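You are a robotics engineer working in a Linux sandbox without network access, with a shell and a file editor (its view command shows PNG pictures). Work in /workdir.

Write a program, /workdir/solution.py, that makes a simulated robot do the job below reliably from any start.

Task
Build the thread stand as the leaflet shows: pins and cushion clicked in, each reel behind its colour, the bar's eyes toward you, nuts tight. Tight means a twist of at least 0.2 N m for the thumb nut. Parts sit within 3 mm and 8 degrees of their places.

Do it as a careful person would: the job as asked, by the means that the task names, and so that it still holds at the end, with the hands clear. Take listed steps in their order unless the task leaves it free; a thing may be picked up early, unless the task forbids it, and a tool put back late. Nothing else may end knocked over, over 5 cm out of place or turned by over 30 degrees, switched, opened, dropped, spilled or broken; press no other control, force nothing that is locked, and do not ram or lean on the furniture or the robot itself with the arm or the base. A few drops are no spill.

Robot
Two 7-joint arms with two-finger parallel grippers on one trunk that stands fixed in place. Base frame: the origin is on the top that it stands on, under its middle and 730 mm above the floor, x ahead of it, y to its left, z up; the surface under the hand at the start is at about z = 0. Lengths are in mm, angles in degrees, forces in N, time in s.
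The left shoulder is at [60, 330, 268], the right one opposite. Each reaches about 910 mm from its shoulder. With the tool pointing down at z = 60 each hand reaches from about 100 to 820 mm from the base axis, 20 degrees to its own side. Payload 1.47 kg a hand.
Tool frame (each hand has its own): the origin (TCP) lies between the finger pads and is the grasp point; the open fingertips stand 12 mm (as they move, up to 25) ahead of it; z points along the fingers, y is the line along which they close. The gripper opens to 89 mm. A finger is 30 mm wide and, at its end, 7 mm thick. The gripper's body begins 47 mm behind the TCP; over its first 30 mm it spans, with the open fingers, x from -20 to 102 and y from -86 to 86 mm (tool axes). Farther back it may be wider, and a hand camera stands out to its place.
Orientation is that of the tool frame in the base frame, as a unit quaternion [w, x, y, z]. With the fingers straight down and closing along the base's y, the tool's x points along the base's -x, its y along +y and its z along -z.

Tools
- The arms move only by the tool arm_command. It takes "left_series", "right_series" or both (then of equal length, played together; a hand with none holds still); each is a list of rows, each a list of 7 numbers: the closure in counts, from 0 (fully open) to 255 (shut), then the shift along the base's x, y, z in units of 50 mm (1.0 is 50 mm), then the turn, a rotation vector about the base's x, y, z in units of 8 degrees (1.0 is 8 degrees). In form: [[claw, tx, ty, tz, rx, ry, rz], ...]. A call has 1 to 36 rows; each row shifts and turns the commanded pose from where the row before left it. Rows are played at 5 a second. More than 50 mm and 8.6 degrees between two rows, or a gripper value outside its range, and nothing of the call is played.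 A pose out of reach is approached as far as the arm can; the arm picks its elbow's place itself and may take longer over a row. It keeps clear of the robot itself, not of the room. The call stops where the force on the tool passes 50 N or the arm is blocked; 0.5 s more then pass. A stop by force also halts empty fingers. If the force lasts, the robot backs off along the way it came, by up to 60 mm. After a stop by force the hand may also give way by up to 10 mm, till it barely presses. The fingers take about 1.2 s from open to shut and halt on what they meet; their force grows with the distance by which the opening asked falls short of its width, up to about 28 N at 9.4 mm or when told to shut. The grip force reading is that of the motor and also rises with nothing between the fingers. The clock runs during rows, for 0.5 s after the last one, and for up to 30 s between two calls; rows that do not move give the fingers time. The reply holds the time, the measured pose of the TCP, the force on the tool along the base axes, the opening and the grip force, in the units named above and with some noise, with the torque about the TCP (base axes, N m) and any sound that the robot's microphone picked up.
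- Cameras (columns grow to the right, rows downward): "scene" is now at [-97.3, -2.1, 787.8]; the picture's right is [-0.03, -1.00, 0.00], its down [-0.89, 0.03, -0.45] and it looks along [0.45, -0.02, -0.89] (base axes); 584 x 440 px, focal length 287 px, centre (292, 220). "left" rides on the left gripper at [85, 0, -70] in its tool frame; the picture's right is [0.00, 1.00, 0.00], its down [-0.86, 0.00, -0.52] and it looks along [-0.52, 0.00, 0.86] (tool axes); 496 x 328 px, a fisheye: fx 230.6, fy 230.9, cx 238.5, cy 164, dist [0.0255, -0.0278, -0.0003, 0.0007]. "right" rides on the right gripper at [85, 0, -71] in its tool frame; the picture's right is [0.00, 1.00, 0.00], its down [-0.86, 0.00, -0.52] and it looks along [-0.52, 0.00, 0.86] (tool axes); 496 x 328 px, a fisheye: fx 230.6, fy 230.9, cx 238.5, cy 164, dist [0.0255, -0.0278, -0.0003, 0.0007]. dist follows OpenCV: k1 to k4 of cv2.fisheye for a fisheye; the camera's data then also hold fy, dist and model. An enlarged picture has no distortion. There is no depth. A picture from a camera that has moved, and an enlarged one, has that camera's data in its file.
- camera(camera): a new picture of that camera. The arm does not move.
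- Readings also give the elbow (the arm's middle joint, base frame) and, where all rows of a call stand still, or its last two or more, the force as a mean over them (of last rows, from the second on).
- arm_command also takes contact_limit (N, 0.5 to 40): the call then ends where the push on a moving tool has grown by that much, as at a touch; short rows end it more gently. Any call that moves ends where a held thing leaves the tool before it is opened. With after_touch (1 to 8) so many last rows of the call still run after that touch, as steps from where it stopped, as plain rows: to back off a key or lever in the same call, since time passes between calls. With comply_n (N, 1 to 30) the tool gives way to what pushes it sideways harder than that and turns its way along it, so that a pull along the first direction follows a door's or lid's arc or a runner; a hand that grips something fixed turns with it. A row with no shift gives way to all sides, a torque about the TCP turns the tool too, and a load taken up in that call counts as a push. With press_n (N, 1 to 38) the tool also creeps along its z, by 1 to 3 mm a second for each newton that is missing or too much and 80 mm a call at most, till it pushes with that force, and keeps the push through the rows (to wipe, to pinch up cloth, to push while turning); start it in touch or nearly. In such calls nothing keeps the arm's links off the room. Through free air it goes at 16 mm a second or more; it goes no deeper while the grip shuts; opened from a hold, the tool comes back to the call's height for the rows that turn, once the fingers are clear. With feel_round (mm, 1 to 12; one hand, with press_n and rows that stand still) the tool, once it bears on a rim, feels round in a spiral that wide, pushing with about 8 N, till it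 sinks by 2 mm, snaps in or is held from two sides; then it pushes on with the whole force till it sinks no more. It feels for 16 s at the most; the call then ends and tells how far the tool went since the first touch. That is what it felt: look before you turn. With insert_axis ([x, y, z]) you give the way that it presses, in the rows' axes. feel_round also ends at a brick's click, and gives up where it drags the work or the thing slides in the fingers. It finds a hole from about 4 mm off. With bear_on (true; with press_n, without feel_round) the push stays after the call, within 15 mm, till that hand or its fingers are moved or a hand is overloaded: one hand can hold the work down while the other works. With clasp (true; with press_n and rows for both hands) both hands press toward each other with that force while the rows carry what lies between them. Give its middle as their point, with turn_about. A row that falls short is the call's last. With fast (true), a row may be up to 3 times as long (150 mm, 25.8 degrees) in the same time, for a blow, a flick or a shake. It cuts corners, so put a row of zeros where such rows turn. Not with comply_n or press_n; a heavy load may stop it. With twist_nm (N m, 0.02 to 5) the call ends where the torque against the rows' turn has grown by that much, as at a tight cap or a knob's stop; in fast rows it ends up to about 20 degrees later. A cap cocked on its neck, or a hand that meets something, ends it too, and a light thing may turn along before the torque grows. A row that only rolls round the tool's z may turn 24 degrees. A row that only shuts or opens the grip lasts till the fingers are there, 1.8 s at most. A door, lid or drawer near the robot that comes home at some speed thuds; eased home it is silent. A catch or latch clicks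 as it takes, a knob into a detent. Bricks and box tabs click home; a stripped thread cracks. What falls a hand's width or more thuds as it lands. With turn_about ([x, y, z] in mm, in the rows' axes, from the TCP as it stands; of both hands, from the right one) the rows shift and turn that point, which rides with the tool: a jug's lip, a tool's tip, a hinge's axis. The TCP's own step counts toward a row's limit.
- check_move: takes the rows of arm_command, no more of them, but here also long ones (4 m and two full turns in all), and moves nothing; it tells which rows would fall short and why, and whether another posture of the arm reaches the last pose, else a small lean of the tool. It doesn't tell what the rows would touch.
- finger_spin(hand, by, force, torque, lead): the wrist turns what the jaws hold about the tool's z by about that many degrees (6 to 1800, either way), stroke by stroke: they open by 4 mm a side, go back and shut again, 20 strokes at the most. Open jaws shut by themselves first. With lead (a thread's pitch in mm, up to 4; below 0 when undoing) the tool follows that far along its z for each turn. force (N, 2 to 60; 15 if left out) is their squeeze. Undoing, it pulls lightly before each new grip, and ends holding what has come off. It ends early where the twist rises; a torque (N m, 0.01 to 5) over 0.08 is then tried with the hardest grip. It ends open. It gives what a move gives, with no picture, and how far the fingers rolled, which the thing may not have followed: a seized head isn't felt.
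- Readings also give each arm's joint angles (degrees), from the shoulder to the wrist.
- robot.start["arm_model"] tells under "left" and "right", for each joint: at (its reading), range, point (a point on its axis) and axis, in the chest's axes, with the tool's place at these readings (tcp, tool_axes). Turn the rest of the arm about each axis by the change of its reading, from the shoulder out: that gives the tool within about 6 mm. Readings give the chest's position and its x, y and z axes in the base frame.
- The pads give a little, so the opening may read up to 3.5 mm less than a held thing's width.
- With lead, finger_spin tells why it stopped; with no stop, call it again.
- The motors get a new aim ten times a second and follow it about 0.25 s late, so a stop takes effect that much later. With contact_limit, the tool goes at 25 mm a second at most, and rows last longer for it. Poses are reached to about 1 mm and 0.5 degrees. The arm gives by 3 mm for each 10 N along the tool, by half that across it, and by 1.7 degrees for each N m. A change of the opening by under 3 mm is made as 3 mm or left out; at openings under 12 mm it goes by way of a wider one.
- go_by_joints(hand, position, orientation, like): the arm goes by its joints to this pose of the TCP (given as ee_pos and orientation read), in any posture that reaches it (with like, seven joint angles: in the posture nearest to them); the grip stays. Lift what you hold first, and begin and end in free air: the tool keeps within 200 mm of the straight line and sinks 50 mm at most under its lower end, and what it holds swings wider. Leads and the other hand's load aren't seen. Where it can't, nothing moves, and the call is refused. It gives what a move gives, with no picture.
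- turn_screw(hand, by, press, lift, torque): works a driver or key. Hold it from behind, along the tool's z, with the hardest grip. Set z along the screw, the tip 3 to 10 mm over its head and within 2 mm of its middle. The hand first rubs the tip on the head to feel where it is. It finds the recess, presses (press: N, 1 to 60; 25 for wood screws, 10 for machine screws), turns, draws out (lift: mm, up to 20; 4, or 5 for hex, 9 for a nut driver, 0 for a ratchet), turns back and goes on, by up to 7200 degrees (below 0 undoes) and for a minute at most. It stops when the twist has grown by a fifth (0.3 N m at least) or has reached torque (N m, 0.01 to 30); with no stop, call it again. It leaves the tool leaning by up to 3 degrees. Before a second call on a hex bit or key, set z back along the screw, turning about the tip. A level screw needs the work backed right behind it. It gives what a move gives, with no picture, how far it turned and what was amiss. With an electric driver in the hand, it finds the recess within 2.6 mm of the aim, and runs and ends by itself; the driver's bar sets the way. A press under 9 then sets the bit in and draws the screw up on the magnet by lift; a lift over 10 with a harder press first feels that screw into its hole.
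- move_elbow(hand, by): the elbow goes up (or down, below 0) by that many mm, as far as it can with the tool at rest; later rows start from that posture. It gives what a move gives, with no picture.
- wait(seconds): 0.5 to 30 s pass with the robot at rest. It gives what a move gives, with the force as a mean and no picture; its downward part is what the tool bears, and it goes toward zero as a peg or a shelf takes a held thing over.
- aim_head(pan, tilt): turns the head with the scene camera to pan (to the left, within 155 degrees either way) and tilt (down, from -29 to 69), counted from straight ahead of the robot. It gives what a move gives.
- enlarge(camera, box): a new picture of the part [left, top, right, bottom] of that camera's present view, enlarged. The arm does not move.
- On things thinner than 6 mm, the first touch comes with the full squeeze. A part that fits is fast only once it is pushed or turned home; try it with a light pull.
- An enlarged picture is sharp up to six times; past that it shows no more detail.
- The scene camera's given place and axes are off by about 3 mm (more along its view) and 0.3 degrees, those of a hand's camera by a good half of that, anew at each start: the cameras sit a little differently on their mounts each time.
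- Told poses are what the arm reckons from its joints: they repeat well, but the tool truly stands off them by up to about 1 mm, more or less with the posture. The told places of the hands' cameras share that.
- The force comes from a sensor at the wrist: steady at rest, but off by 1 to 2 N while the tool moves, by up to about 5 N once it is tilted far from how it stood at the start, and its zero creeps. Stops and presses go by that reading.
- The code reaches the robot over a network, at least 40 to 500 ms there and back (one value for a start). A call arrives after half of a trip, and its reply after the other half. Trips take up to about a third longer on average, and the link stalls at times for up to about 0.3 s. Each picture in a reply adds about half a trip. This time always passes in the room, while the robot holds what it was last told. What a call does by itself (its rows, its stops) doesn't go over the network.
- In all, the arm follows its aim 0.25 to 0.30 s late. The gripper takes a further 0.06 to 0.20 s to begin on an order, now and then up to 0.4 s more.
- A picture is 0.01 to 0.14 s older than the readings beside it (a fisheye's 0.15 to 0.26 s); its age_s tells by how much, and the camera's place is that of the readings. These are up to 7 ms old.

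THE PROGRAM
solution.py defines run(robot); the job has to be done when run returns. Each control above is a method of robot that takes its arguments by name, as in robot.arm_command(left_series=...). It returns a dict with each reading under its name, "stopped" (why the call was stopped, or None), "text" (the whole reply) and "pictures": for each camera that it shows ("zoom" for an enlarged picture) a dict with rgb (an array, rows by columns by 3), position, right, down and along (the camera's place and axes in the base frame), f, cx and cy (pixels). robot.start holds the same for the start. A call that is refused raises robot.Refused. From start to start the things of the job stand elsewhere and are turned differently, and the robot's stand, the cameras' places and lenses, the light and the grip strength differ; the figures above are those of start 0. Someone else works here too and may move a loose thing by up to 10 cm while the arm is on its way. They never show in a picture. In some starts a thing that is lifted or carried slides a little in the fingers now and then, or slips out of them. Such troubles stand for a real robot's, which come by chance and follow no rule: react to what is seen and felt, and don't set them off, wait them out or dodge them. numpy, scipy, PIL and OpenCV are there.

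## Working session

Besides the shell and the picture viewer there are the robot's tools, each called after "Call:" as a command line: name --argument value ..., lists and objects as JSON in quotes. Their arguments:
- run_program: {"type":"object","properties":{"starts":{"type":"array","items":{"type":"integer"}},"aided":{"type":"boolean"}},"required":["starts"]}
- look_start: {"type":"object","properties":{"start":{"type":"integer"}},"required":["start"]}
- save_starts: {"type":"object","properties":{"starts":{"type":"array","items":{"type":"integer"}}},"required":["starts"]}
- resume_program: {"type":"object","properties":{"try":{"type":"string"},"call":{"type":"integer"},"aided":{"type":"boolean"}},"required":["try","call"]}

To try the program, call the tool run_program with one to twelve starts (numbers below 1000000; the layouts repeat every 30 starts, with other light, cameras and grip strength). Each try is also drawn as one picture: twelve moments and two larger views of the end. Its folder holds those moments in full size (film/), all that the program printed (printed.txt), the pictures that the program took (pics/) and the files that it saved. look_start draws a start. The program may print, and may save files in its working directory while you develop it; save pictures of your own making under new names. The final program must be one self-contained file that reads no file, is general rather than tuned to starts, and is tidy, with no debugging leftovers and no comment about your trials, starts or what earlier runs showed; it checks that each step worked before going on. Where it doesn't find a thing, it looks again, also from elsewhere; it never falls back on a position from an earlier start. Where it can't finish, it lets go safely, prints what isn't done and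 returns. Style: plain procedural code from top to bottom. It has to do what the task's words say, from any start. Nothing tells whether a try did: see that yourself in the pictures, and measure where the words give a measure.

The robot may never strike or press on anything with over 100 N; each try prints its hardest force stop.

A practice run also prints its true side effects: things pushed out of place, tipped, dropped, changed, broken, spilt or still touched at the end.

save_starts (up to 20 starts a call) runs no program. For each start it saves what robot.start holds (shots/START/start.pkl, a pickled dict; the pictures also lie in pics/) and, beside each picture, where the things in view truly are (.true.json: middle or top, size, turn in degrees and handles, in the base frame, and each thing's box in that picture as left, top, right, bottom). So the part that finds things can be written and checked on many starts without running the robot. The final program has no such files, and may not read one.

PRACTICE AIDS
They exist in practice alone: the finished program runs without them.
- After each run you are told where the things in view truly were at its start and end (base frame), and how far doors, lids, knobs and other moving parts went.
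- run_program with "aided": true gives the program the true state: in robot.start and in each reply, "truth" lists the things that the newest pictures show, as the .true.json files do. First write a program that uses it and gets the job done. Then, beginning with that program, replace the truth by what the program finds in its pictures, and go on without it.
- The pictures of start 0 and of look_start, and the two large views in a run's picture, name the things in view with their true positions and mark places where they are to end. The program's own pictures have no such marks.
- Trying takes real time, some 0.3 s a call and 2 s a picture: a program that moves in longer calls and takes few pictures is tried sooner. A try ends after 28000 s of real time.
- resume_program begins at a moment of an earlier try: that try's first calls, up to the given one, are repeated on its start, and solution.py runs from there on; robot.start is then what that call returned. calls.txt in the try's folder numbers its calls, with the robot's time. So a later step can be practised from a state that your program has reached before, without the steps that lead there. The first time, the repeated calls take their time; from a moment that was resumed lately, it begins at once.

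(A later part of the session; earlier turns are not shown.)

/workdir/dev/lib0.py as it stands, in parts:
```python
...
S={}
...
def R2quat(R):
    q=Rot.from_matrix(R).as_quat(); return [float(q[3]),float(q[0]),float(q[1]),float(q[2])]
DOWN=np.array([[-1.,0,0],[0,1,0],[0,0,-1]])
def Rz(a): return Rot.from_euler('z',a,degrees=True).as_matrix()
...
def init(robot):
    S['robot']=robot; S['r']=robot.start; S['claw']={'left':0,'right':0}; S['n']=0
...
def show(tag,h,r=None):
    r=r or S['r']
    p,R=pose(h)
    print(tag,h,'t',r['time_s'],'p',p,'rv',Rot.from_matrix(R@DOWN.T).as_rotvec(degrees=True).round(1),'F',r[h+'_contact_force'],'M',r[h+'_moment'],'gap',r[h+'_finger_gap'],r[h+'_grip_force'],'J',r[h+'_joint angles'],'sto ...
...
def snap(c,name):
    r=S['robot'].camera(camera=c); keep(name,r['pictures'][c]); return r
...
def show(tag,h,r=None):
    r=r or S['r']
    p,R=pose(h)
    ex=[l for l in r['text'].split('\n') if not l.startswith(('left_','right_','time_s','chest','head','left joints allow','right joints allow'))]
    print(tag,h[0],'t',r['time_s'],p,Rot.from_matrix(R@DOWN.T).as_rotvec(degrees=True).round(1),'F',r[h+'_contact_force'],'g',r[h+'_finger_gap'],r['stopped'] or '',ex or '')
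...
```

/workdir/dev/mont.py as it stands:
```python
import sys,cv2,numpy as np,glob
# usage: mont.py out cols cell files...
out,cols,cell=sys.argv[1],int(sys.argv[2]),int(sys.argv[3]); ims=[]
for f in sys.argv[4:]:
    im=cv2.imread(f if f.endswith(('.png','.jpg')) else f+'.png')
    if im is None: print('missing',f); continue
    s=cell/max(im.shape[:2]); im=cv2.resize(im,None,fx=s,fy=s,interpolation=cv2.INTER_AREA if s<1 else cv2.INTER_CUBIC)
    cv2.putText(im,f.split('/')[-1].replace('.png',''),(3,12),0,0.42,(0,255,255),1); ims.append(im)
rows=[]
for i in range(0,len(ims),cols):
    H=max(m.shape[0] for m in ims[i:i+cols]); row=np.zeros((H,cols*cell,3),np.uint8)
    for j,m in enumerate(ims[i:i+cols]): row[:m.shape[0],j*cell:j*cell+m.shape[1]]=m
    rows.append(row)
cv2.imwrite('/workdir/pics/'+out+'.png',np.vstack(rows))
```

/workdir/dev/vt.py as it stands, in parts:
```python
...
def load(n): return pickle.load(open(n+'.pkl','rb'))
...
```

Call:
run_program --starts '[1,7,9,12,17,19,22,24]' --aided true

```text
start 1: the program ran to its end; ended at 228 s after 131 calls; force stops 0; side effects: none; picture: runs/012_start1/film.png
truly, at the start (base frame, mm): thread stand base middle [305.0, 6.0, 64.0], turned 161.0 degrees; cotton reel middle [325.0, 173.0, 30.0], turned 0.0 degrees; cotton reel middle [265.0, 237.0, 30.0], turned 0.0 degrees; cotton reel middle [385.0, 173.0, 30.0], turned 0.0 degrees; cotton reel middle [265.0, 173.0, 30.0], turned 0.0 degrees; cotton reel middle [385.0, 237.0, 30.0], turned 0.0 degrees; cotton reel middle [325.0, 237.0, 30.0], turned 0.0 degrees; thimble middle [429.0, -441.0, 11.0], turned 116.0 degrees; guide bar middle [355.0, -270.0, 20.0], turned 0.0 degrees; reel pin middle [250.0, -315.0, 45.0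], turned 0.0 degrees; reel pin middle [250.0, -360.0, 45.0], turned 0.0 degrees; reel pin middle [285.0, -315.0, 45.0], turned 0.0 degrees; reel pin middle [285.0, -360.0, 45.0], turned 0.0 degrees; reel pin middle [320.0, -315.0, 45.0], turned 0.0 degrees; reel pin middle [320.0, -360.0, 45.0], turned 0.0 degrees; pin cushion middle [369.0, -338.0, 30.0], turned 0.0 degrees
truly, at the end (base frame, mm): thread stand base middle [305.0, 6.0, 64.0], turned 161.0 degrees; cotton reel middle [325.0, 173.0, 30.0], turned -3.0 degrees; cotton reel middle [265.0, 237.0, 30.0], turned -2.0 degrees; cotton reel middle [386.0, 174.0, 30.0], turned -4.0 degrees; cotton reel middle [265.0, 173.0, 30.0], turned -3.0 degrees; cotton reel middle [385.0, 237.0, 30.0], turned -2.0 degrees; cotton reel middle [325.0, 237.0, 30.0], turned -3.0 degrees; thimble middle [429.0, -441.0, 11.0], turned 116.0 degrees; guide bar middle [354.0, -270.0, 20.0], turned 0.0 degrees; reel pin middle [249.0, -315.0, 45.0], turned 0.0 degrees; reel pin middle [249.0, -360.0, 45.0], turned 0.0 degrees; reel pin middle [284.0, -315.0, 45.0], turned 0.0 degrees; reel pin middle [284.0, -361.0, 45.0], turned 0.0 degrees; reel pin middle [319.0, -315.0, 45.0], turned -5.0 degrees; reel pin middle [319.0, -360.0, 45.0], turned -8.0 degrees; pin cushion middle [368.0, -338.0, 30.0], turned 0.0 degrees

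start 7: the program ran to its end; ended at 105 s after 91 calls; force stops 0; side effects: none; picture: runs/012_start7/film.png
truly, at the start (base frame, mm): thread stand base middle [269.0, 9.0, 64.0], turned 86.0 degrees; cotton reel middle [275.0, 223.0, 30.0], turned 0.0 degrees; cotton reel middle [215.0, 287.0, 30.0], turned 0.0 degrees; cotton reel middle [335.0, 223.0, 30.0], turned 0.0 degrees; cotton reel middle [215.0, 223.0, 30.0], turned 0.0 degrees; cotton reel middle [335.0, 287.0, 30.0], turned 0.0 degrees; cotton reel middle [275.0, 287.0, 30.0], turned 0.0 degrees; thimble middle [364.0, -340.0, 17.0], turned 13.0 degrees; guide bar middle [305.0, -220.0, 20.0], turned 0.0 degrees; reel pin middle [200.0, -265.0, 45.0], turned 0.0 degrees; reel pin middle [200.0, -310.0, 45.0], turned 0.0 degrees; reel pin middle [235.0, -265.0, 45.0], turned 0.0 degrees; reel pin middle [235.0, -310.0, 45.0], turned 0.0 degrees; reel pin middle [270.0, -265.0, 45.0], turned 0.0 degrees; reel pin middle [270.0, -310.0, 45.0], turned 0.0 degrees; pin cushion middle [319.0, -288.0, 30.0], turned 0.0 degrees
truly, at the end (base frame, mm): thread stand base middle [269.0, 9.0, 64.0], turned 86.0 degrees; cotton reel middle [272.0, 207.0, 30.0], turned 2.0 degrees; cotton reel middle [210.0, 269.0, 30.0], turned 2.0 degrees; cotton reel middle [332.0, 209.0, 30.0], turned 2.0 degrees; cotton reel middle [213.0, 201.0, 30.0], turned 1.0 degrees; cotton reel middle [330.0, 273.0, 30.0], turned 2.0 degrees; cotton reel middle [270.0, 271.0, 30.0], turned 2.0 degrees; thimble middle [364.0, -340.0, 17.0], turned 13.0 degrees; guide bar middle [305.0, -220.0, 20.0], turned 0.0 degrees; reel pin middle [200.0, -265.0, 45.0], turned 0.0 degrees; reel pin middle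 [200.0, -310.0, 45.0], turned 0.0 degrees; reel pin middle [235.0, -265.0, 45.0], turned 0.0 degrees; reel pin middle [235.0, -310.0, 45.0], turned 0.0 degrees; reel pin middle [270.0, -265.0, 45.0], turned 0.0 degrees; reel pin middle [270.0, -310.0, 45.0], turned 0.0 degrees; pin cushion middle [319.0, -288.0, 30.0], turned 0.0 degrees

start 9: the program ran to its end; ended at 266 s after 131 calls; force stops 2, the hardest at 50 N; side effects: none; picture: runs/012_start9/film.png
truly, at the start (base frame, mm): thread stand base middle [338.0, 119.0, 64.0], turned -23.0 degrees; cotton reel middle [375.0, 323.0, 30.0], turned 0.0 degrees; cotton reel middle [315.0, 387.0, 30.0], turned 0.0 degrees; cotton reel middle [435.0, 323.0, 30.0], turned 0.0 degrees; cotton reel middle [315.0, 323.0, 30.0], turned 0.0 degrees; cotton reel middle [435.0, 387.0, 30.0], turned 0.0 degrees; cotton reel middle [375.0, 387.0, 30.0], turned 0.0 degrees; thimble middle [423.0, -296.0, 11.0], turned 154.0 degrees; guide bar middle [405.0, -120.0, 20.0], turned 0.0 degrees; reel pin middle [300.0, -165.0, 45.0], turned 0.0 degrees; reel pin middle [300.0, -210.0, 45.0], turned 0.0 degrees; reel pin middle [335.0, -165.0, 45.0], turned 0.0 degrees; reel pin middle [335.0, -210.0, 45.0], turned 0.0 degrees; reel pin middle [370.0, -165.0, 45.0], turned 0.0 degrees; reel pin middle [370.0, -210.0, 45.0], turned 0.0 degrees; pin cushion middle [419.0, -188.0, 30.0], turned 0.0 degrees
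truly, at the end (base frame, mm): thread stand base middle [338.0, 119.0, 64.0], turned -23.0 degrees; cotton reel middle [376.0, 322.0, 30.0], turned -3.0 degrees; cotton reel middle [316.0, 386.0, 30.0], turned -3.0 degrees; cotton reel middle [435.0, 322.0, 30.0], turned -2.0 degrees; cotton reel middle [316.0, 323.0, 30.0], turned -3.0 degrees; cotton reel middle [435.0, 385.0, 30.0], turned -4.0 degrees; cotton reel middle [375.0, 386.0, 30.0], turned -3.0 degrees; thimble middle [423.0, -296.0, 11.0], turned 154.0 degrees; guide bar middle [404.0, -120.0, 20.0], turned 0.0 degrees; reel pin middle [298.0, -165.0, 45.0], turned -13.0 degrees; reel pin middle [297.0, -209.0, 45.0], turned -12.0 degrees; reel pin middle [333.0, -165.0, 45.0], turned 0.0 degrees; reel pin middle [333.0, -210.0, 45.0], turned -6.0 degrees; reel pin middle [368.0, -164.0, 45.0], turned -2.0 degrees; reel pin middle [400.0, -236.0, 18.0], turned 74.0 degrees; pin cushion middle [417.0, -188.0, 30.0], turned 0.0 degrees

start 12: the program ran to its end; ended at 286 s after 129 calls; force stops 0; side effects: none; picture: runs/012_start12/film.png
truly, at the start (base frame, mm): thread stand base middle [356.0, 138.0, 64.0], turned -22.0 degrees; cotton reel middle [375.0, 323.0, 30.0], turned 0.0 degrees; cotton reel middle [315.0, 387.0, 30.0], turned 0.0 degrees; cotton reel middle [435.0, 323.0, 30.0], turned 0.0 degrees; cotton reel middle [315.0, 323.0, 30.0], turned 0.0 degrees; cotton reel middle [435.0, 387.0, 30.0], turned 0.0 degrees; cotton reel middle [375.0, 387.0, 30.0], turned 0.0 degrees; thimble middle [450.0, -280.0, 9.0], turned -178.0 degrees; guide bar middle [405.0, -120.0, 20.0], turned 0.0 degrees; reel pin middle [300.0, -165.0, 45.0], turned 0.0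 degrees; reel pin middle [300.0, -210.0, 45.0], turned 0.0 degrees; reel pin middle [335.0, -165.0, 45.0], turned 0.0 degrees; reel pin middle [335.0, -210.0, 45.0], turned 0.0 degrees; reel pin middle [370.0, -165.0, 45.0], turned 0.0 degrees; reel pin middle [370.0, -210.0, 45.0], turned 0.0 degrees; pin cushion middle [419.0, -188.0, 30.0], turned 0.0 degrees
truly, at the end (base frame, mm): thread stand base middle [356.0, 138.0, 64.0], turned -22.0 degrees; cotton reel middle [375.0, 322.0, 30.0], turned -2.0 degrees; cotton reel middle [316.0, 386.0, 30.0], turned -3.0 degrees; cotton reel middle [434.0, 323.0, 30.0], turned -2.0 degrees; cotton reel middle [315.0, 323.0, 30.0], turned -2.0 degrees; cotton reel middle [410.0, 369.0, 30.0], turned 2.0 degrees; cotton reel middle [376.0, 387.0, 30.0], turned -2.0 degrees; thimble middle [450.0, -280.0, 9.0], turned -178.0 degrees; guide bar middle [404.0, -119.0, 20.0], turned 0.0 degrees; reel pin middle [299.0, -164.0, 45.0], turned -10.0 degrees; reel pin middle [298.0, -263.0, 12.0], turned 15.0 degrees; reel pin middle [334.0, -164.0, 45.0], turned -11.0 degrees; reel pin middle [334.0, -209.0, 45.0], turned -10.0 degrees; reel pin middle [368.0, -164.0, 45.0], turned 0.0 degrees; reel pin middle [369.0, -209.0, 45.0], turned -10.0 degrees; pin cushion middle [418.0, -187.0, 30.0], turned 0.0 degrees

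start 17: the program ran to its end; ended at 243 s after 127 calls; force stops 1, the hardest at 50 N; side effects: pressed on wally- with the arm or base; picture: runs/012_start17/film.png
truly, at the start (base frame, mm): thread stand base middle [330.0, 118.0, 64.0], turned 18.0 degrees; cotton reel middle [377.0, 317.0, 30.0], turned 5.0 degrees; cotton reel middle [312.0, 375.0, 30.0], turned 5.0 degrees; cotton reel middle [437.0, 322.0, 30.0], turned 5.0 degrees; cotton reel middle [317.0, 311.0, 30.0], turned 5.0 degrees; cotton reel middle [431.0, 386.0, 30.0], turned 5.0 degrees; cotton reel middle [372.0, 381.0, 30.0], turned 5.0 degrees; thimble middle [475.0, -188.0, 17.0], turned 0.0 degrees; guide bar middle [405.0, -120.0, 20.0], turned 0.0 degrees; reel pin middle [300.0, -165.0, 45.0], turned 0.0 degrees; reel pin middle [300.0, -210.0, 45.0], turned 0.0 degrees; reel pin middle [335.0, -165.0, 45.0], turned 0.0 degrees; reel pin middle [335.0, -210.0, 45.0], turned 0.0 degrees; reel pin middle [370.0, -165.0, 45.0], turned 0.0 degrees; reel pin middle [370.0, -210.0, 45.0], turned 0.0 degrees; pin cushion middle [419.0, -188.0, 30.0], turned 0.0 degrees
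truly, at the end (base frame, mm): thread stand base middle [330.0, 118.0, 64.0], turned 18.0 degrees; cotton reel middle [377.0, 318.0, 30.0], turned -3.0 degrees; cotton reel middle [312.0, 374.0, 30.0], turned -2.0 degrees; cotton reel middle [438.0, 321.0, 30.0], turned -3.0 degrees; cotton reel middle [316.0, 311.0, 30.0], turned -3.0 degrees; cotton reel middle [432.0, 386.0, 30.0], turned -3.0 degrees; cotton reel middle [372.0, 381.0, 30.0], turned -3.0 degrees; thimble middle [475.0, -188.0, 17.0], turned 0.0 degrees; guide bar middle [405.0, -120.0, 20.0], turned 0.0 degrees; reel pin middle [300.0, -164.0, 45.0], turned -9.0 degrees; reel pin middle [299.0, -209.0, 45.0], turned -1.0 degrees; reel pin middle [335.0, -164.0, 45.0], turned -13.0 degrees; reel pin middle [335.0, -209.0, 45.0], turned -1.0 degrees; reel pin middle [369.0, -164.0, 45.0], turned -13.0 degrees; reel pin middle [369.0, -210.0, 45.0], turned -14.0 degrees; pin cushion middle [418.0, -187.0, 30.0], turned 0.0 degrees

start 19: the program ran to its end; ended at 250 s after 131 calls; force stops 0; side effects: none; picture: runs/012_start19/film.png
truly, at the start (base frame, mm): thread stand base middle [315.0, -9.0, 64.0], turned 169.0 degrees; cotton reel middle [325.0, 173.0, 30.0], turned 0.0 degrees; cotton reel middle [265.0, 237.0, 30.0], turned 0.0 degrees; cotton reel middle [385.0, 173.0, 30.0], turned 0.0 degrees; cotton reel middle [265.0, 173.0, 30.0], turned 0.0 degrees; cotton reel middle [385.0, 237.0, 30.0], turned 0.0 degrees; cotton reel middle [325.0, 237.0, 30.0], turned 0.0 degrees; thimble middle [339.0, -438.0, 9.0], turned -173.0 degrees; guide bar middle [355.0, -270.0, 20.0], turned 0.0 degrees; reel pin middle [250.0, -315.0, 45.0], turned 0.0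 degrees; reel pin middle [250.0, -360.0, 45.0], turned 0.0 degrees; reel pin middle [285.0, -315.0, 45.0], turned 0.0 degrees; reel pin middle [285.0, -360.0, 45.0], turned 0.0 degrees; reel pin middle [320.0, -315.0, 45.0], turned 0.0 degrees; reel pin middle [320.0, -360.0, 45.0], turned 0.0 degrees; pin cushion middle [369.0, -338.0, 30.0], turned 0.0 degrees
truly, at the end (base frame, mm): thread stand base middle [315.0, -9.0, 64.0], turned 169.0 degrees; cotton reel middle [324.0, 172.0, 30.0], turned -2.0 degrees; cotton reel middle [266.0, 237.0, 30.0], turned -2.0 degrees; cotton reel middle [385.0, 173.0, 30.0], turned -4.0 degrees; cotton reel middle [265.0, 173.0, 30.0], turned -3.0 degrees; cotton reel middle [385.0, 237.0, 30.0], turned -3.0 degrees; cotton reel middle [325.0, 238.0, 30.0], turned -2.0 degrees; thimble middle [339.0, -438.0, 9.0], turned -173.0 degrees; guide bar middle [356.0, -270.0, 20.0], turned 0.0 degrees; reel pin middle [251.0, -315.0, 45.0], turned -11.0 degrees; reel pin middle [250.0, -360.0, 45.0], turned -1.0 degrees; reel pin middle [286.0, -315.0, 45.0], turned 0.0 degrees; reel pin middle [285.0, -360.0, 45.0], turned 0.0 degrees; reel pin middle [321.0, -315.0, 45.0], turned -9.0 degrees; reel pin middle [321.0, -360.0, 45.0], turned -7.0 degrees; pin cushion middle [370.0, -338.0, 30.0], turned 0.0 degrees

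start 22: the program ran to its end; ended at 283 s after 131 calls; force stops 1, the hardest at 50 N; side effects: none; picture: runs/012_start22/film.png
truly, at the start (base frame, mm): thread stand base middle [346.0, -6.0, 64.0], turned -138.0 degrees; cotton reel middle [375.0, 223.0, 30.0], turned 0.0 degrees; cotton reel middle [315.0, 287.0, 30.0], turned 0.0 degrees; cotton reel middle [435.0, 223.0, 30.0], turned 0.0 degrees; cotton reel middle [315.0, 223.0, 30.0], turned 0.0 degrees; cotton reel middle [435.0, 287.0, 30.0], turned 0.0 degrees; cotton reel middle [375.0, 287.0, 30.0], turned 0.0 degrees; thimble middle [390.0, -388.0, 11.0], turned 19.0 degrees; guide bar middle [411.0, -205.0, 19.0], turned -10.0 degrees; reel pin middle [300.0, -265.0, 45.0], turned 0.0 degrees; reel pin middle [300.0, -310.0, 45.0], turned 0.0 degrees; reel pin middle [335.0, -265.0, 45.0], turned 0.0 degrees; reel pin middle [335.0, -310.0, 45.0], turned 0.0 degrees; reel pin middle [370.0, -265.0, 45.0], turned 0.0 degrees; reel pin middle [370.0, -310.0, 45.0], turned 0.0 degrees; pin cushion middle [419.0, -288.0, 30.0], turned 0.0 degrees
truly, at the end (base frame, mm): thread stand base middle [346.0, -6.0, 64.0], turned -138.0 degrees; cotton reel middle [375.0, 223.0, 30.0], turned -2.0 degrees; cotton reel middle [316.0, 287.0, 30.0], turned -3.0 degrees; cotton reel middle [435.0, 223.0, 30.0], turned -3.0 degrees; cotton reel middle [314.0, 223.0, 30.0], turned -2.0 degrees; cotton reel middle [436.0, 286.0, 30.0], turned -2.0 degrees; cotton reel middle [375.0, 287.0, 30.0], turned -3.0 degrees; thimble middle [390.0, -388.0, 11.0], turned 19.0 degrees; guide bar middle [412.0, -205.0, 19.0], turned -10.0 degrees; reel pin middle [300.0, -265.0, 45.0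], turned -1.0 degrees; reel pin middle [300.0, -310.0, 45.0], turned -9.0 degrees; reel pin middle [335.0, -265.0, 45.0], turned -6.0 degrees; reel pin middle [335.0, -310.0, 45.0], turned -13.0 degrees; reel pin middle [369.0, -265.0, 45.0], turned -7.0 degrees; reel pin middle [369.0, -311.0, 45.0], turned 0.0 degrees; pin cushion middle [419.0, -288.0, 30.0], turned 0.0 degrees

start 24: the program ran to its end; ended at 233 s after 131 calls; force stops 0; side effects: none; picture: runs/012_start24/film.png
truly, at the start (base frame, mm): thread stand base middle [284.0, -83.0, 64.0], turned -20.0 degrees; cotton reel middle [325.0, 173.0, 30.0], turned 0.0 degrees; cotton reel middle [265.0, 237.0, 30.0], turned 0.0 degrees; cotton reel middle [385.0, 173.0, 30.0], turned 0.0 degrees; cotton reel middle [265.0, 173.0, 30.0], turned 0.0 degrees; cotton reel middle [385.0, 237.0, 30.0], turned 0.0 degrees; cotton reel middle [325.0, 237.0, 30.0], turned 0.0 degrees; thimble middle [364.0, -432.0, 9.0], turned 1.0 degrees; guide bar middle [355.0, -270.0, 20.0], turned 0.0 degrees; reel pin middle [250.0, -315.0, 45.0], turned 0.0 degrees; reel pin middle [250.0, -360.0, 45.0], turned 0.0 degrees; reel pin middle [285.0, -315.0, 45.0], turned 0.0 degrees; reel pin middle [285.0, -360.0, 45.0], turned 0.0 degrees; reel pin middle [320.0, -315.0, 45.0], turned 0.0 degrees; reel pin middle [320.0, -360.0, 45.0], turned 0.0 degrees; pin cushion middle [369.0, -338.0, 30.0], turned 0.0 degrees
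truly, at the end (base frame, mm): thread stand base middle [284.0, -83.0, 64.0], turned -20.0 degrees; cotton reel middle [327.0, 173.0, 30.0], turned -2.0 degrees; cotton reel middle [265.0, 237.0, 30.0], turned -2.0 degrees; cotton reel middle [385.0, 173.0, 30.0], turned -2.0 degrees; cotton reel middle [265.0, 172.0, 30.0], turned -2.0 degrees; cotton reel middle [385.0, 238.0, 30.0], turned -3.0 degrees; cotton reel middle [325.0, 236.0, 30.0], turned -2.0 degrees; thimble middle [364.0, -432.0, 9.0], turned 1.0 degrees; guide bar middle [355.0, -270.0, 20.0], turned 0.0 degrees; reel pin middle [250.0, -315.0, 45.0], turned 0.0 degrees; reel pin middle [250.0, -360.0, 45.0], turned 3.0 degrees; reel pin middle [285.0, -315.0, 45.0], turned 0.0 degrees; reel pin middle [285.0, -360.0, 45.0], turned -15.0 degrees; reel pin middle [320.0, -315.0, 45.0], turned -15.0 degrees; reel pin middle [320.0, -360.0, 45.0], turned 0.0 degrees; pin cushion middle [369.0, -338.0, 30.0], turned 0.0 degrees
```

```bash
cd /workdir/runs; for d in 012_*; do echo == $d; cat $d/log.txt | cut -c1-220; done; cd /workdir/runs; python3 ../dev/mont.py a 3 520 012_start1/s0 012_start9/s0 012_start7/s0 012_start24/z0 012_start24/z1 012_start24/z2
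```

```text
== 012_start1
reel pin leg0 t150.5 at [ 250.  -359.9  170.4] d[  0.   -0.2 -58.3] tilt0 g0.0 None
reel pin leg1 t151.3 at [ 250.  -359.9  170.4] d[  0.   -0.2 -58.3] tilt0 g0.0 None
reel pin leg2 t152.1 at [ 250.  -359.9  170.4] d[  0.   -0.2 -58.3] tilt0 g0.0 None
reel pin leg0 t163.8 at [ 284.9 -314.5  200.2] d[ -0.4  -0.8 -91. ] tilt0 g0.0 None
reel pin leg1 t164.9 at [ 285.  -265.1  200. ] d[ -0.5 -50.2 -90.8] tilt0 g0.0 None
reel pin leg2 t165.9 at [ 285.  -315.5  200. ] d[ -0.5   0.2 -90.8] tilt0 g0.0 None
== 012_start12
cotton reel leg0 t139.3 at [435.4 386.5 200.4] d[  -0.3    0.2 -136.7] tilt0 g0.0 None
cotton reel leg1 t141.7 at [435.1 115.4 199.9] d[  24.   225.3 -136.2] tilt0 g0.0 None
cotton reel leg2 t143.9 at [435.  387.1 199.6] d[   0.1   -0.4 -135.9] tilt0 g0.0 None
cotton reel leg3 t145.4 at [435.1 386.3  84.1] d[  0.    0.4 -20.4] tilt0 g0.0 None
reel pin leg2 t191.8 at [ 299.7 -205.4  198.4] d[-0.7  0.1 -0.1] tilt0 g6.1 stopped in row 4 (right hand): the arm was blocked (forearm on something outside); the commanded pose is now the measured one
== 012_start17
cotton reel leg2 t124.3 at [438.3 322.2 199.8] d[0.  0.2 3.2] tilt0 g26.6 None
cotton reel leg3 t126.2 at [438.4 321.2  84.1] d[-0.1  0.2  3.9] tilt0 g26.6 None
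reel pin leg0 t161.4 at [ 298.2 -209.9  188.8] d[  2.1   5.5 -82. ] tilt0 g0.0 stopped in row 3 (right hand): the arm was blocked (forearm on something outside); the commanded pose is now the measured one
reel pin leg0 t212.0 at [ 369.9 -165.5  201.1] d[ 0.4  0.  -8.5] tilt1 g5.5 None
reel pin leg1 t214.0 at [370.  -50.5 201.4] d[ 0.3  0.  -8.8] tilt1 g5.5 None
reel pin leg2 t216.0 at [ 370.6 -165.1  200.4] d[-0.3  0.6 -8.8] tilt1 g5.5 None
reel pin leg3 t217.2 at [ 369.7 -165.2   67.6] d[ 0.6 -0.3 -9. ] tilt1 g5.5 None
reel pin leg0 t231.1 at [ 370.3 -210.5  200.9] d[-0.2  0.1 -9.7] tilt2 g5.5 None
reel pin leg1 t233.3 at [370.3 -64.5 200.6] d[-0.2  0.1 -9.4] tilt2 g5.5 None
reel pin leg2 t235.5 at [ 370.1 -210.3  200.7] d[ 0.   0.9 -9.5] tilt2 g5.5 None
reel pin leg3 t237.5 at [ 370.1 -210.3   68. ] d[ 0.   0.9 -9.8] tilt1 g5.5 None
== 012_start19

== 012_start22
cotton reel leg1 t108.4 at [435.5  66.8 199.2] d[0.1 1.1 1.8] tilt0 g26.8 None
cotton reel leg2 t110.1 at [435.2 223.5 200.6] d[0.4 0.4 2.4] tilt0 g26.8 None
cotton reel leg3 t111.6 at [434.5 222.4  83.4] d[0.1 0.5 2.6] tilt0 g26.8 None
== 012_start24
reel pin leg0 t141.8 at [ 253.1 -319.9  160.6] d[  4.2  -2.9 -39.2] tilt0 g0.0 None
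reel pin leg1 t142.7 at [ 253.1 -319.8  160.5] d[  4.2  -3.  -39.1] tilt0 g0.0 None
reel pin leg2 t143.5 at [ 253.1 -319.8  160.5] d[  4.2  -3.  -39.1] tilt0 g0.0 None
reel pin leg3 t144.6 at [ 252.4 -316.8  119.2] d[ 4.9 -6.   2.2] tilt0 g0.0 None
reel pin leg0 t152.6 at [ 249.5 -360.2  199.4] d[  2.   33.1 -72.7] tilt0 g0.0 None
reel pin leg1 t153.7 at [ 249.9 -328.3  199.8] d[  1.6   1.2 -73.1] tilt0 g0.0 None
reel pin leg2 t154.5 at [ 250.  -360.5  199.8] d[  1.5  33.4 -73.1] tilt0 g0.0 None
reel pin leg3 t156.1 at [ 257.8 -359.5  105.9] d[-3.3 32.4 20.8] tilt7 g0.0 None
reel pin leg0 t168.4 at [ 284.8 -315.8  200. ] d[  0.2   0.7 -92. ] tilt0 g0.0 None
reel pin leg1 t169.4 at [ 285.2 -262.7  199.6] d[ -0.2 -52.4 -91.6] tilt0 g0.0 None
reel pin leg2 t170.5 at [ 285.  -315.7  200.3] d[  0.    0.6 -92.3] tilt0 g0.0 None
reel pin leg3 t188.8 at [ 283.6 -359.3   77.9] d[0.  0.1 0.3] tilt2 g6.0 None
reel pin leg0 t202.2 at [ 319.5 -315.7  200.5] d[ -0.4   0.2 -13.4] tilt0 g5.6 None
reel pin leg1 t204.0 at [ 320.3 -246.7  200. ] d[ -0.2   0.2 -14.9] tilt0 g5.6 None
reel pin leg2 t205.1 at [ 319.7 -314.2  200.3] d[ -0.6  -0.3 -15.2] tilt0 g5.6 None
reel pin leg3 t206.4 at [ 319.4 -315.1  123.2] d[ -0.3   0.6 -15.1] tilt0 g5.6 None
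== 012_start7
cotton reel leg0 t10.9 at [517.2  44.5 238.6] d[ 14.5 -14.8  19.4] tilt0 g0.0 stopped in row 2 (left hand): the arm was blocked (forearm on something outside); the commanded pose is now the measured one
cotton reel leg0 t30.5 at [215.4 222.7 199.1] d[  23.1   -9.6 -121.1] tilt0 g0.0 None
cotton reel leg1 t32.1 at [214.7  66.  198.6] d[  23.8  147.1 -120.6] tilt0 g0.0 None
cotton reel leg2 t33.6 at [214.9 222.8 198.3] d[  23.6   -9.7 -120.3] tilt0 g0.0 None
cotton reel leg3 t34.9 at [214.7 223.2  84.5] d[ 23.8 -10.1  -6.5] tilt0 g0.0 None
cotton reel moved [272.0, 207.0, 30.0] [275. 223.   0.]
cotton reel moved [270.0, 271.0, 30.0] [275. 287.   0.]
cotton reel moved [332.0, 209.0, 30.0] [335. 223.   0.]
cotton reel moved [330.0, 273.0, 30.0] [335. 287.   0.]
reel pin leg1 t53.2 at [ 239.  -281.9  230. ] d[-0.1 -2.1 -0.2] tilt0 g0.0 None
reel pin leg2 t54.0 at [ 239.  -282.   229.9] d[-0.1 -2.  -0.1] tilt0 g0.0 None
reel pin leg3 t54.9 at [ 239.  -282.   229.9] d[-0.1 -2.  -0.1] tilt0 g0.0 None
== 012_start9
```

View /workdir/pics/a.png

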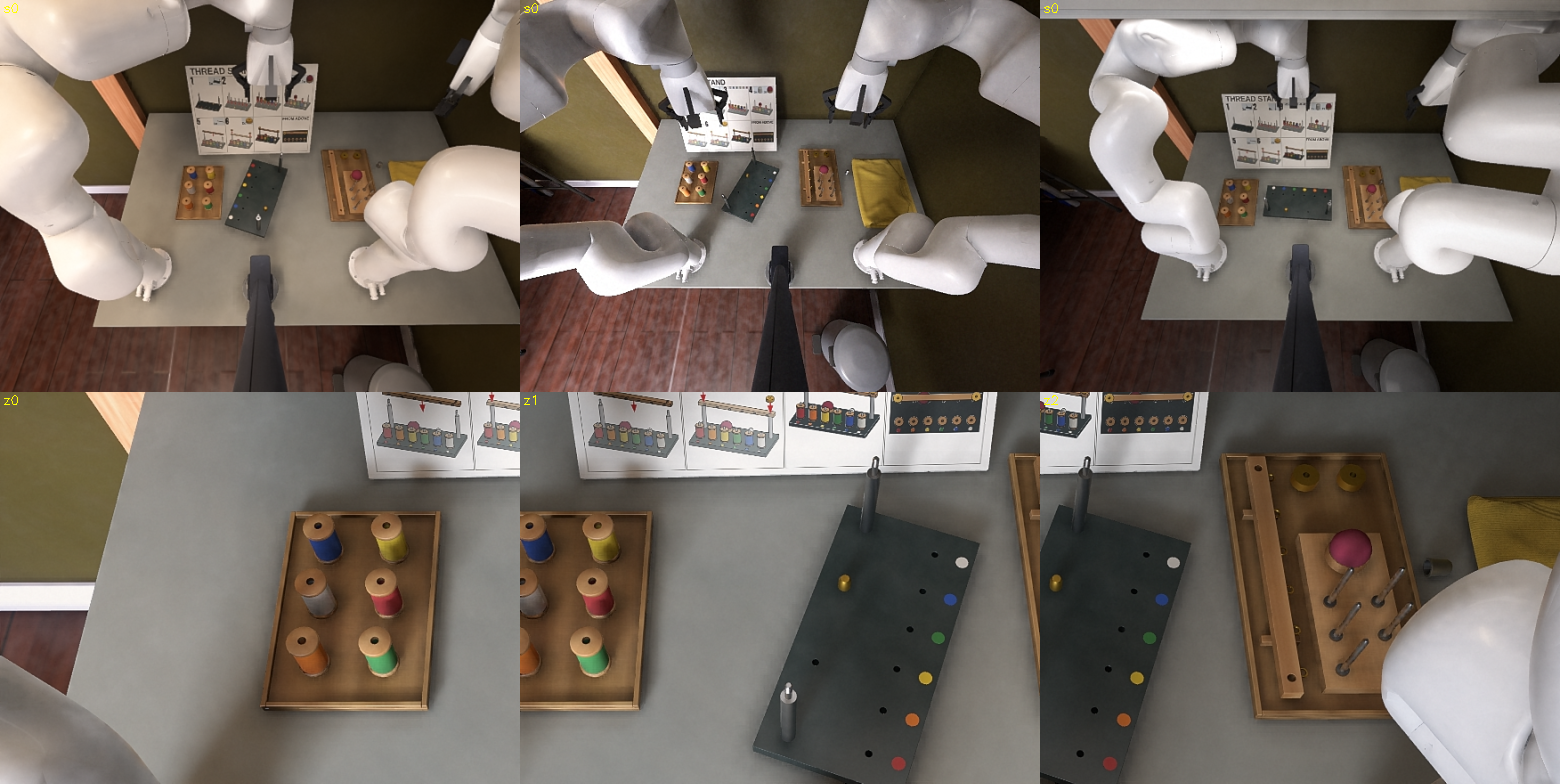

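```bash
cd /workdir/runs; head -c 600 012_start1/printed.txt; ls -la 012_start1/printed.txt; sed -n 1,8p 012_start1/calls.txt; cd /workdir; grep -n "REFUSED" -r runs/012*/printed.txt | head -3; python3 - <<'EOF'
import pickle,numpy as np
for s in range(30):
    st=pickle.load(open(f'/workdir/shots/{s}/start.pkl','rb'))
    print(s,'L',np.round(st['left_joint angles']).astype(int).tolist(),np.round(st['left_elbow']).astype(int).tolist(),'R',np.round(st['right_joint angles']).astype(int).tolist(),np.round(st['right_elbow']).astype(int).tolist(),round(st['pictures']['scene']['f']),round(st['pictures']['left']['f']),st['pictures']['left']['rgb'].shape[:2],st['pictures']['scene']['rgb'].shape[:2])
EOF
cat > dev/e10.py <<'EOF'
def run(robot):
    init(robot)
    for i,(p,t) in enumerate([(0,15),(-60,20),(60,20),(-100,40)]):
        robot.aim_head(pan=p,tilt=t); snap('scene',f's{i}')
    for h,s in (('right',-1),('left',1)):
        try:
            S['r']=robot.go_by_joints(hand=h,position=[330,430*s,300],orientation=R2quat(Rz(90*s)@DOWN),like=[-20,-25,0,118,0,85,-110]); show('gj',h); print(S['r'][h+'_joint angles'])
        except robot.Refused as e: print('REFUSED',h,e)
EOF
cat dev/lib0.py dev/e10.py > solution.py
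```

```text
-rw-r--r-- 1 agent agent 0 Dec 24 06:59 012_start1/printed.txt
1 1.2 s arm_command
2 2.7 s arm_command
3 5.0 s go_by_joints
4 6.0 s go_by_joints
5 7.1 s aim_head
6 7.2 s camera
7 7.3 s enlarge
8 7.5 s enlarge
0 L [36, -11, 3, 116, 1, 75, -141] [55, 330, 566] R [72, -52, -38, 127, -30, 97, -138] [26, -537, 479] 287 231 (328, 496) (440, 584)
1 L [54, 12, -14, 92, 3, 76, -140] [136, 247, 544] R [-65, -20, 38, 120, 12, 77, 148] [62, -260, 557] 284 231 (328, 496) (440, 584)
2 L [40, -3, 4, 103, 0, 80, -136] [84, 305, 564] R [-60, -16, 44, 119, 12, 73, 160] [69, -273, 560] 248 231 (328, 496) (440, 584)
3 L [61, -24, -23, 122, -9, 81, -138] [41, 406, 555] R [47, -27, -13, 122, -6, 84, -144] [9, -401, 553] 261 231 (328, 496) (440, 584)
4 L [18, 26, 23, 82, -10, 74, -138] [216, 258, 511] R [-69, -24, 38, 133, 16, 68, 140] [60, -242, 552] 269 231 (328, 496) (440, 584)
5 L [40, -12, -1, 112, 0, 80, -141] [53, 337, 566] R [72, -48, -39, 126, -28, 95, -139] [30, -522, 493] 279 231 (328, 496) (440, 584)
6 L [40, -13, -1, 119, 0, 74, -142] [50, 340, 565] R [69, -52, -39, 131, -30, 94, -140] [16, -535, 479] 287 231 (328, 496) (440, 584)
7 L [4, 25, 36, 84, -15, 76, -138] [218, 286, 517] R [-55, -36, 36, 126, 20, 86, 154] [4, -198, 529] 238 231 (328, 496) (440, 584)
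8 L [30, 9, 11, 94, -2, 76, -139] [140, 272, 549] R [-74, -22, 41, 120, 15, 77, 142] [74, -251, 555] 297 231 (328, 496) (440, 584)
9 L [53, -31, -19, 127, -10, 82, -142] [9, 425, 545] R [59, -27, -22, 121, -10, 84, -139] [31, -416, 552] 236 231 (328, 496) (440, 584)
10 L [23, 6, 15, 102, -2, 72, -142] [128, 287, 555] R [-72, -27, 47, 122, 20, 78, 148] [65, -223, 546] 270 231 (328, 496) (440, 584)
11 L [32, -6, 9, 110, 1, 77, -139] [71, 313, 565] R [-71, -37, 4, 138, 3, 79, 112] [20, -202, 534] 293 231 (328, 496) (440, 584)
12 L [39, -15, -14, 123, -4, 71, -153] [48, 357, 564] R [83, -22, -51, 121, -17, 74, -141] [91, -410, 553] 287 231 (328, 496) (440, 584)
13 L [40, -9, 0, 117, 0, 72, -140] [63, 327, 566] R [70, -41, -53, 133, -33, 77, -147] [43, -503, 510] 276 231 (328, 496) (440, 584)
14 L [48, -13, 3, 116, 1, 77, -130] [48, 339, 565] R [-63, -24, 38, 126, 15, 73, 148] [53, -244, 553] 277 231 (328, 496) (440, 584)
15 L [27, -14, 22, 114, 5, 79, -134] [32, 323, 564] R [-93, 44, 113, 115, -40, 87, -150] [99, -521, 493] 231 231 (328, 496) (440, 584)
16 L [32, -6, -3, 118, 0, 68, -151] [79, 321, 565] R [60, -40, -24, 127, -15, 90, -139] [1, -472, 523] 270 231 (328, 496) (440, 584)
17 L [39, -14, -14, 126, -4, 68, -153] [50, 355, 565] R [82, -30, -48, 121, -22, 81, -139] [83, -449, 540] 256 231 (328, 496) (440, 584)
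18 L [23, 5, 14, 108, -1, 67, -143] [124, 289, 556] R [76, -29, -65, 120, -28, 75, -159] [75, -463, 534] 252 231 (328, 496) (440, 584)
19 L [32, -7, 9, 110, 1, 77, -139] [68, 315, 565] R [-28, -36, 8, 128, 5, 88, 158] [-52, -261, 535] 229 231 (328, 496) (440, 584)
20 L [32, -8, 8, 118, 1, 70, -140] [67, 317, 565] R [-54, -47, 31, 130, 22, 92, 149] [-26, -166, 501] 237 231 (328, 496) (440, 584)
21 L [28, 5, 9, 102, -1, 74, -143] [122, 287, 556] R [-70, -16, 40, 111, 10, 81, 147] [77, -277, 561] 280 231 (328, 496) (440, 584)
22 L [132, -40, -71, 98, -38, 96, -119] [215, 428, 503] R [72, -56, -38, 128, -31, 100, -137] [24, -549, 467] 283 231 (328, 496) (440, 584)
23 L [40, 16, 5, 94, -2, 70, -135] [159, 242, 534] R [-65, -19, 39, 122, 13, 74, 149] [65, -263, 558] 230 231 (328, 496) (440, 584)
24 L [30, 20, 13, 93, -5, 68, -136] [180, 246, 527] R [-66, -21, 37, 120, 13, 77, 146] [61, -256, 556] 267 231 (328, 496) (440, 584)
25 L [48, -15, -10, 121, -3, 74, -141] [50, 355, 565] R [73, -43, -45, 133, -29, 82, -138] [46, -507, 507] 261 231 (328, 496) (440, 584)
26 L [43, -14, 6, 111, 2, 83, -131] [41, 340, 565] R [72, -52, -38, 126, -30, 98, -138] [28, -536, 480] 244 231 (328, 496) (440, 584)
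27 L [38, 1, 9, 102, 0, 77, -133] [98, 290, 560] R [-75, -37, 8, 141, 5, 76, 110] [31, -197, 533] 250 231 (328, 496) (440, 584)
28 L [83, -34, -62, 124, -31, 76, -145] [89, 479, 524] R [83, -28, -49, 120, -21, 80, -139] [86, -443, 542] 269 231 (328, 496) (440, 584)
29 L [28, 7, 12, 95, -2, 78, -140] [133, 279, 552] R [-75, -22, 49, 124, 17, 72, 146] [79, -245, 553] 251 231 (328, 496) (440, 584)
```

Call:
run_program --starts '[7]'

```text
start 7: the program ran to its end; ended at 16 s after 10 calls; force stops 0; side effects: none; picture: runs/013_start7/film.png
truly, at the start (base frame, mm): thread stand base middle [269.0, 9.0, 64.0], turned 86.0 degrees; cotton reel middle [275.0, 223.0, 30.0], turned 0.0 degrees; cotton reel middle [215.0, 287.0, 30.0], turned 0.0 degrees; cotton reel middle [335.0, 223.0, 30.0], turned 0.0 degrees; cotton reel middle [215.0, 223.0, 30.0], turned 0.0 degrees; cotton reel middle [335.0, 287.0, 30.0], turned 0.0 degrees; cotton reel middle [275.0, 287.0, 30.0], turned 0.0 degrees; thimble middle [364.0, -340.0, 17.0], turned 13.0 degrees; guide bar middle [305.0, -220.0, 20.0], turned 0.0 degrees; reel pin middle [200.0, -265.0, 45.0], turned 0.0 degrees; reel pin middle [200.0, -310.0, 45.0], turned 0.0 degrees; reel pin middle [235.0, -265.0, 45.0], turned 0.0 degrees; reel pin middle [235.0, -310.0, 45.0], turned 0.0 degrees; reel pin middle [270.0, -265.0, 45.0], turned 0.0 degrees; reel pin middle [270.0, -310.0, 45.0], turned 0.0 degrees; pin cushion middle [319.0, -288.0, 30.0], turned 0.0 degrees
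truly, at the end (base frame, mm): thread stand base middle [269.0, 9.0, 64.0], turned 86.0 degrees; cotton reel middle [275.0, 223.0, 30.0], turned 0.0 degrees; cotton reel middle [335.0, 223.0, 30.0], turned 0.0 degrees; cotton reel middle [335.0, 287.0, 30.0], turned 0.0 degrees; cotton reel middle [275.0, 287.0, 30.0], turned 0.0 degrees; thimble middle [364.0, -340.0, 17.0], turned 13.0 degrees; guide bar middle [305.0, -220.0, 20.0], turned 0.0 degrees; reel pin middle [200.0, -265.0, 45.0], turned 0.0 degrees; reel pin middle [200.0, -310.0, 45.0], turned 0.0 degrees; reel pin middle [235.0, -265.0, 45.0], turned 0.0 degrees; reel pin middle [235.0, -310.0, 45.0], turned 0.0 degrees; reel pin middle [270.0, -265.0, 45.0], turned 0.0 degrees; reel pin middle [270.0, -310.0, 45.0], turned 0.0 degrees; pin cushion middle [319.0, -288.0, 30.0], turned 0.0 degrees; thumb nut middle [402.0, -266.0, 14.0], turned 28.0 degrees; thumb nut middle [415.0, -312.0, 14.0], turned 0.0 degrees
gj r t 15.2 [ 329.9 -430.2  300.2] [  0.1  -0.1 -90. ] F [0.0, 0.1, 0.5] g 88.8  
[-10.0, -38.5, -7.6, 138.2, -4.7, 80.0, -105.2]
gj l t 16.2 [550.6  54.8 261.5] [ 2.8 -0.7  5.7] F [0.2, 0.2, 0.2] g 88.8 stopped (left hand): the arm was blocked (forearm on something outside) ['the left forearm leant on something, up to 66 N', 'hardest press of base, trunk or arm so far: 32 N', 'stops so far: 1']
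[2.3, 20.9, 34.6, 88.0, -14.7, 76.1, -135.4]
```

```bash
cd /workdir/runs; python3 ../dev/mont.py a 3 520 013_start7/s0 013_start7/s1 013_start7/s2 013_start7/s3 013_start7/film/11*.png 012_start17/film/07*.png
```

```text
(no output)
```

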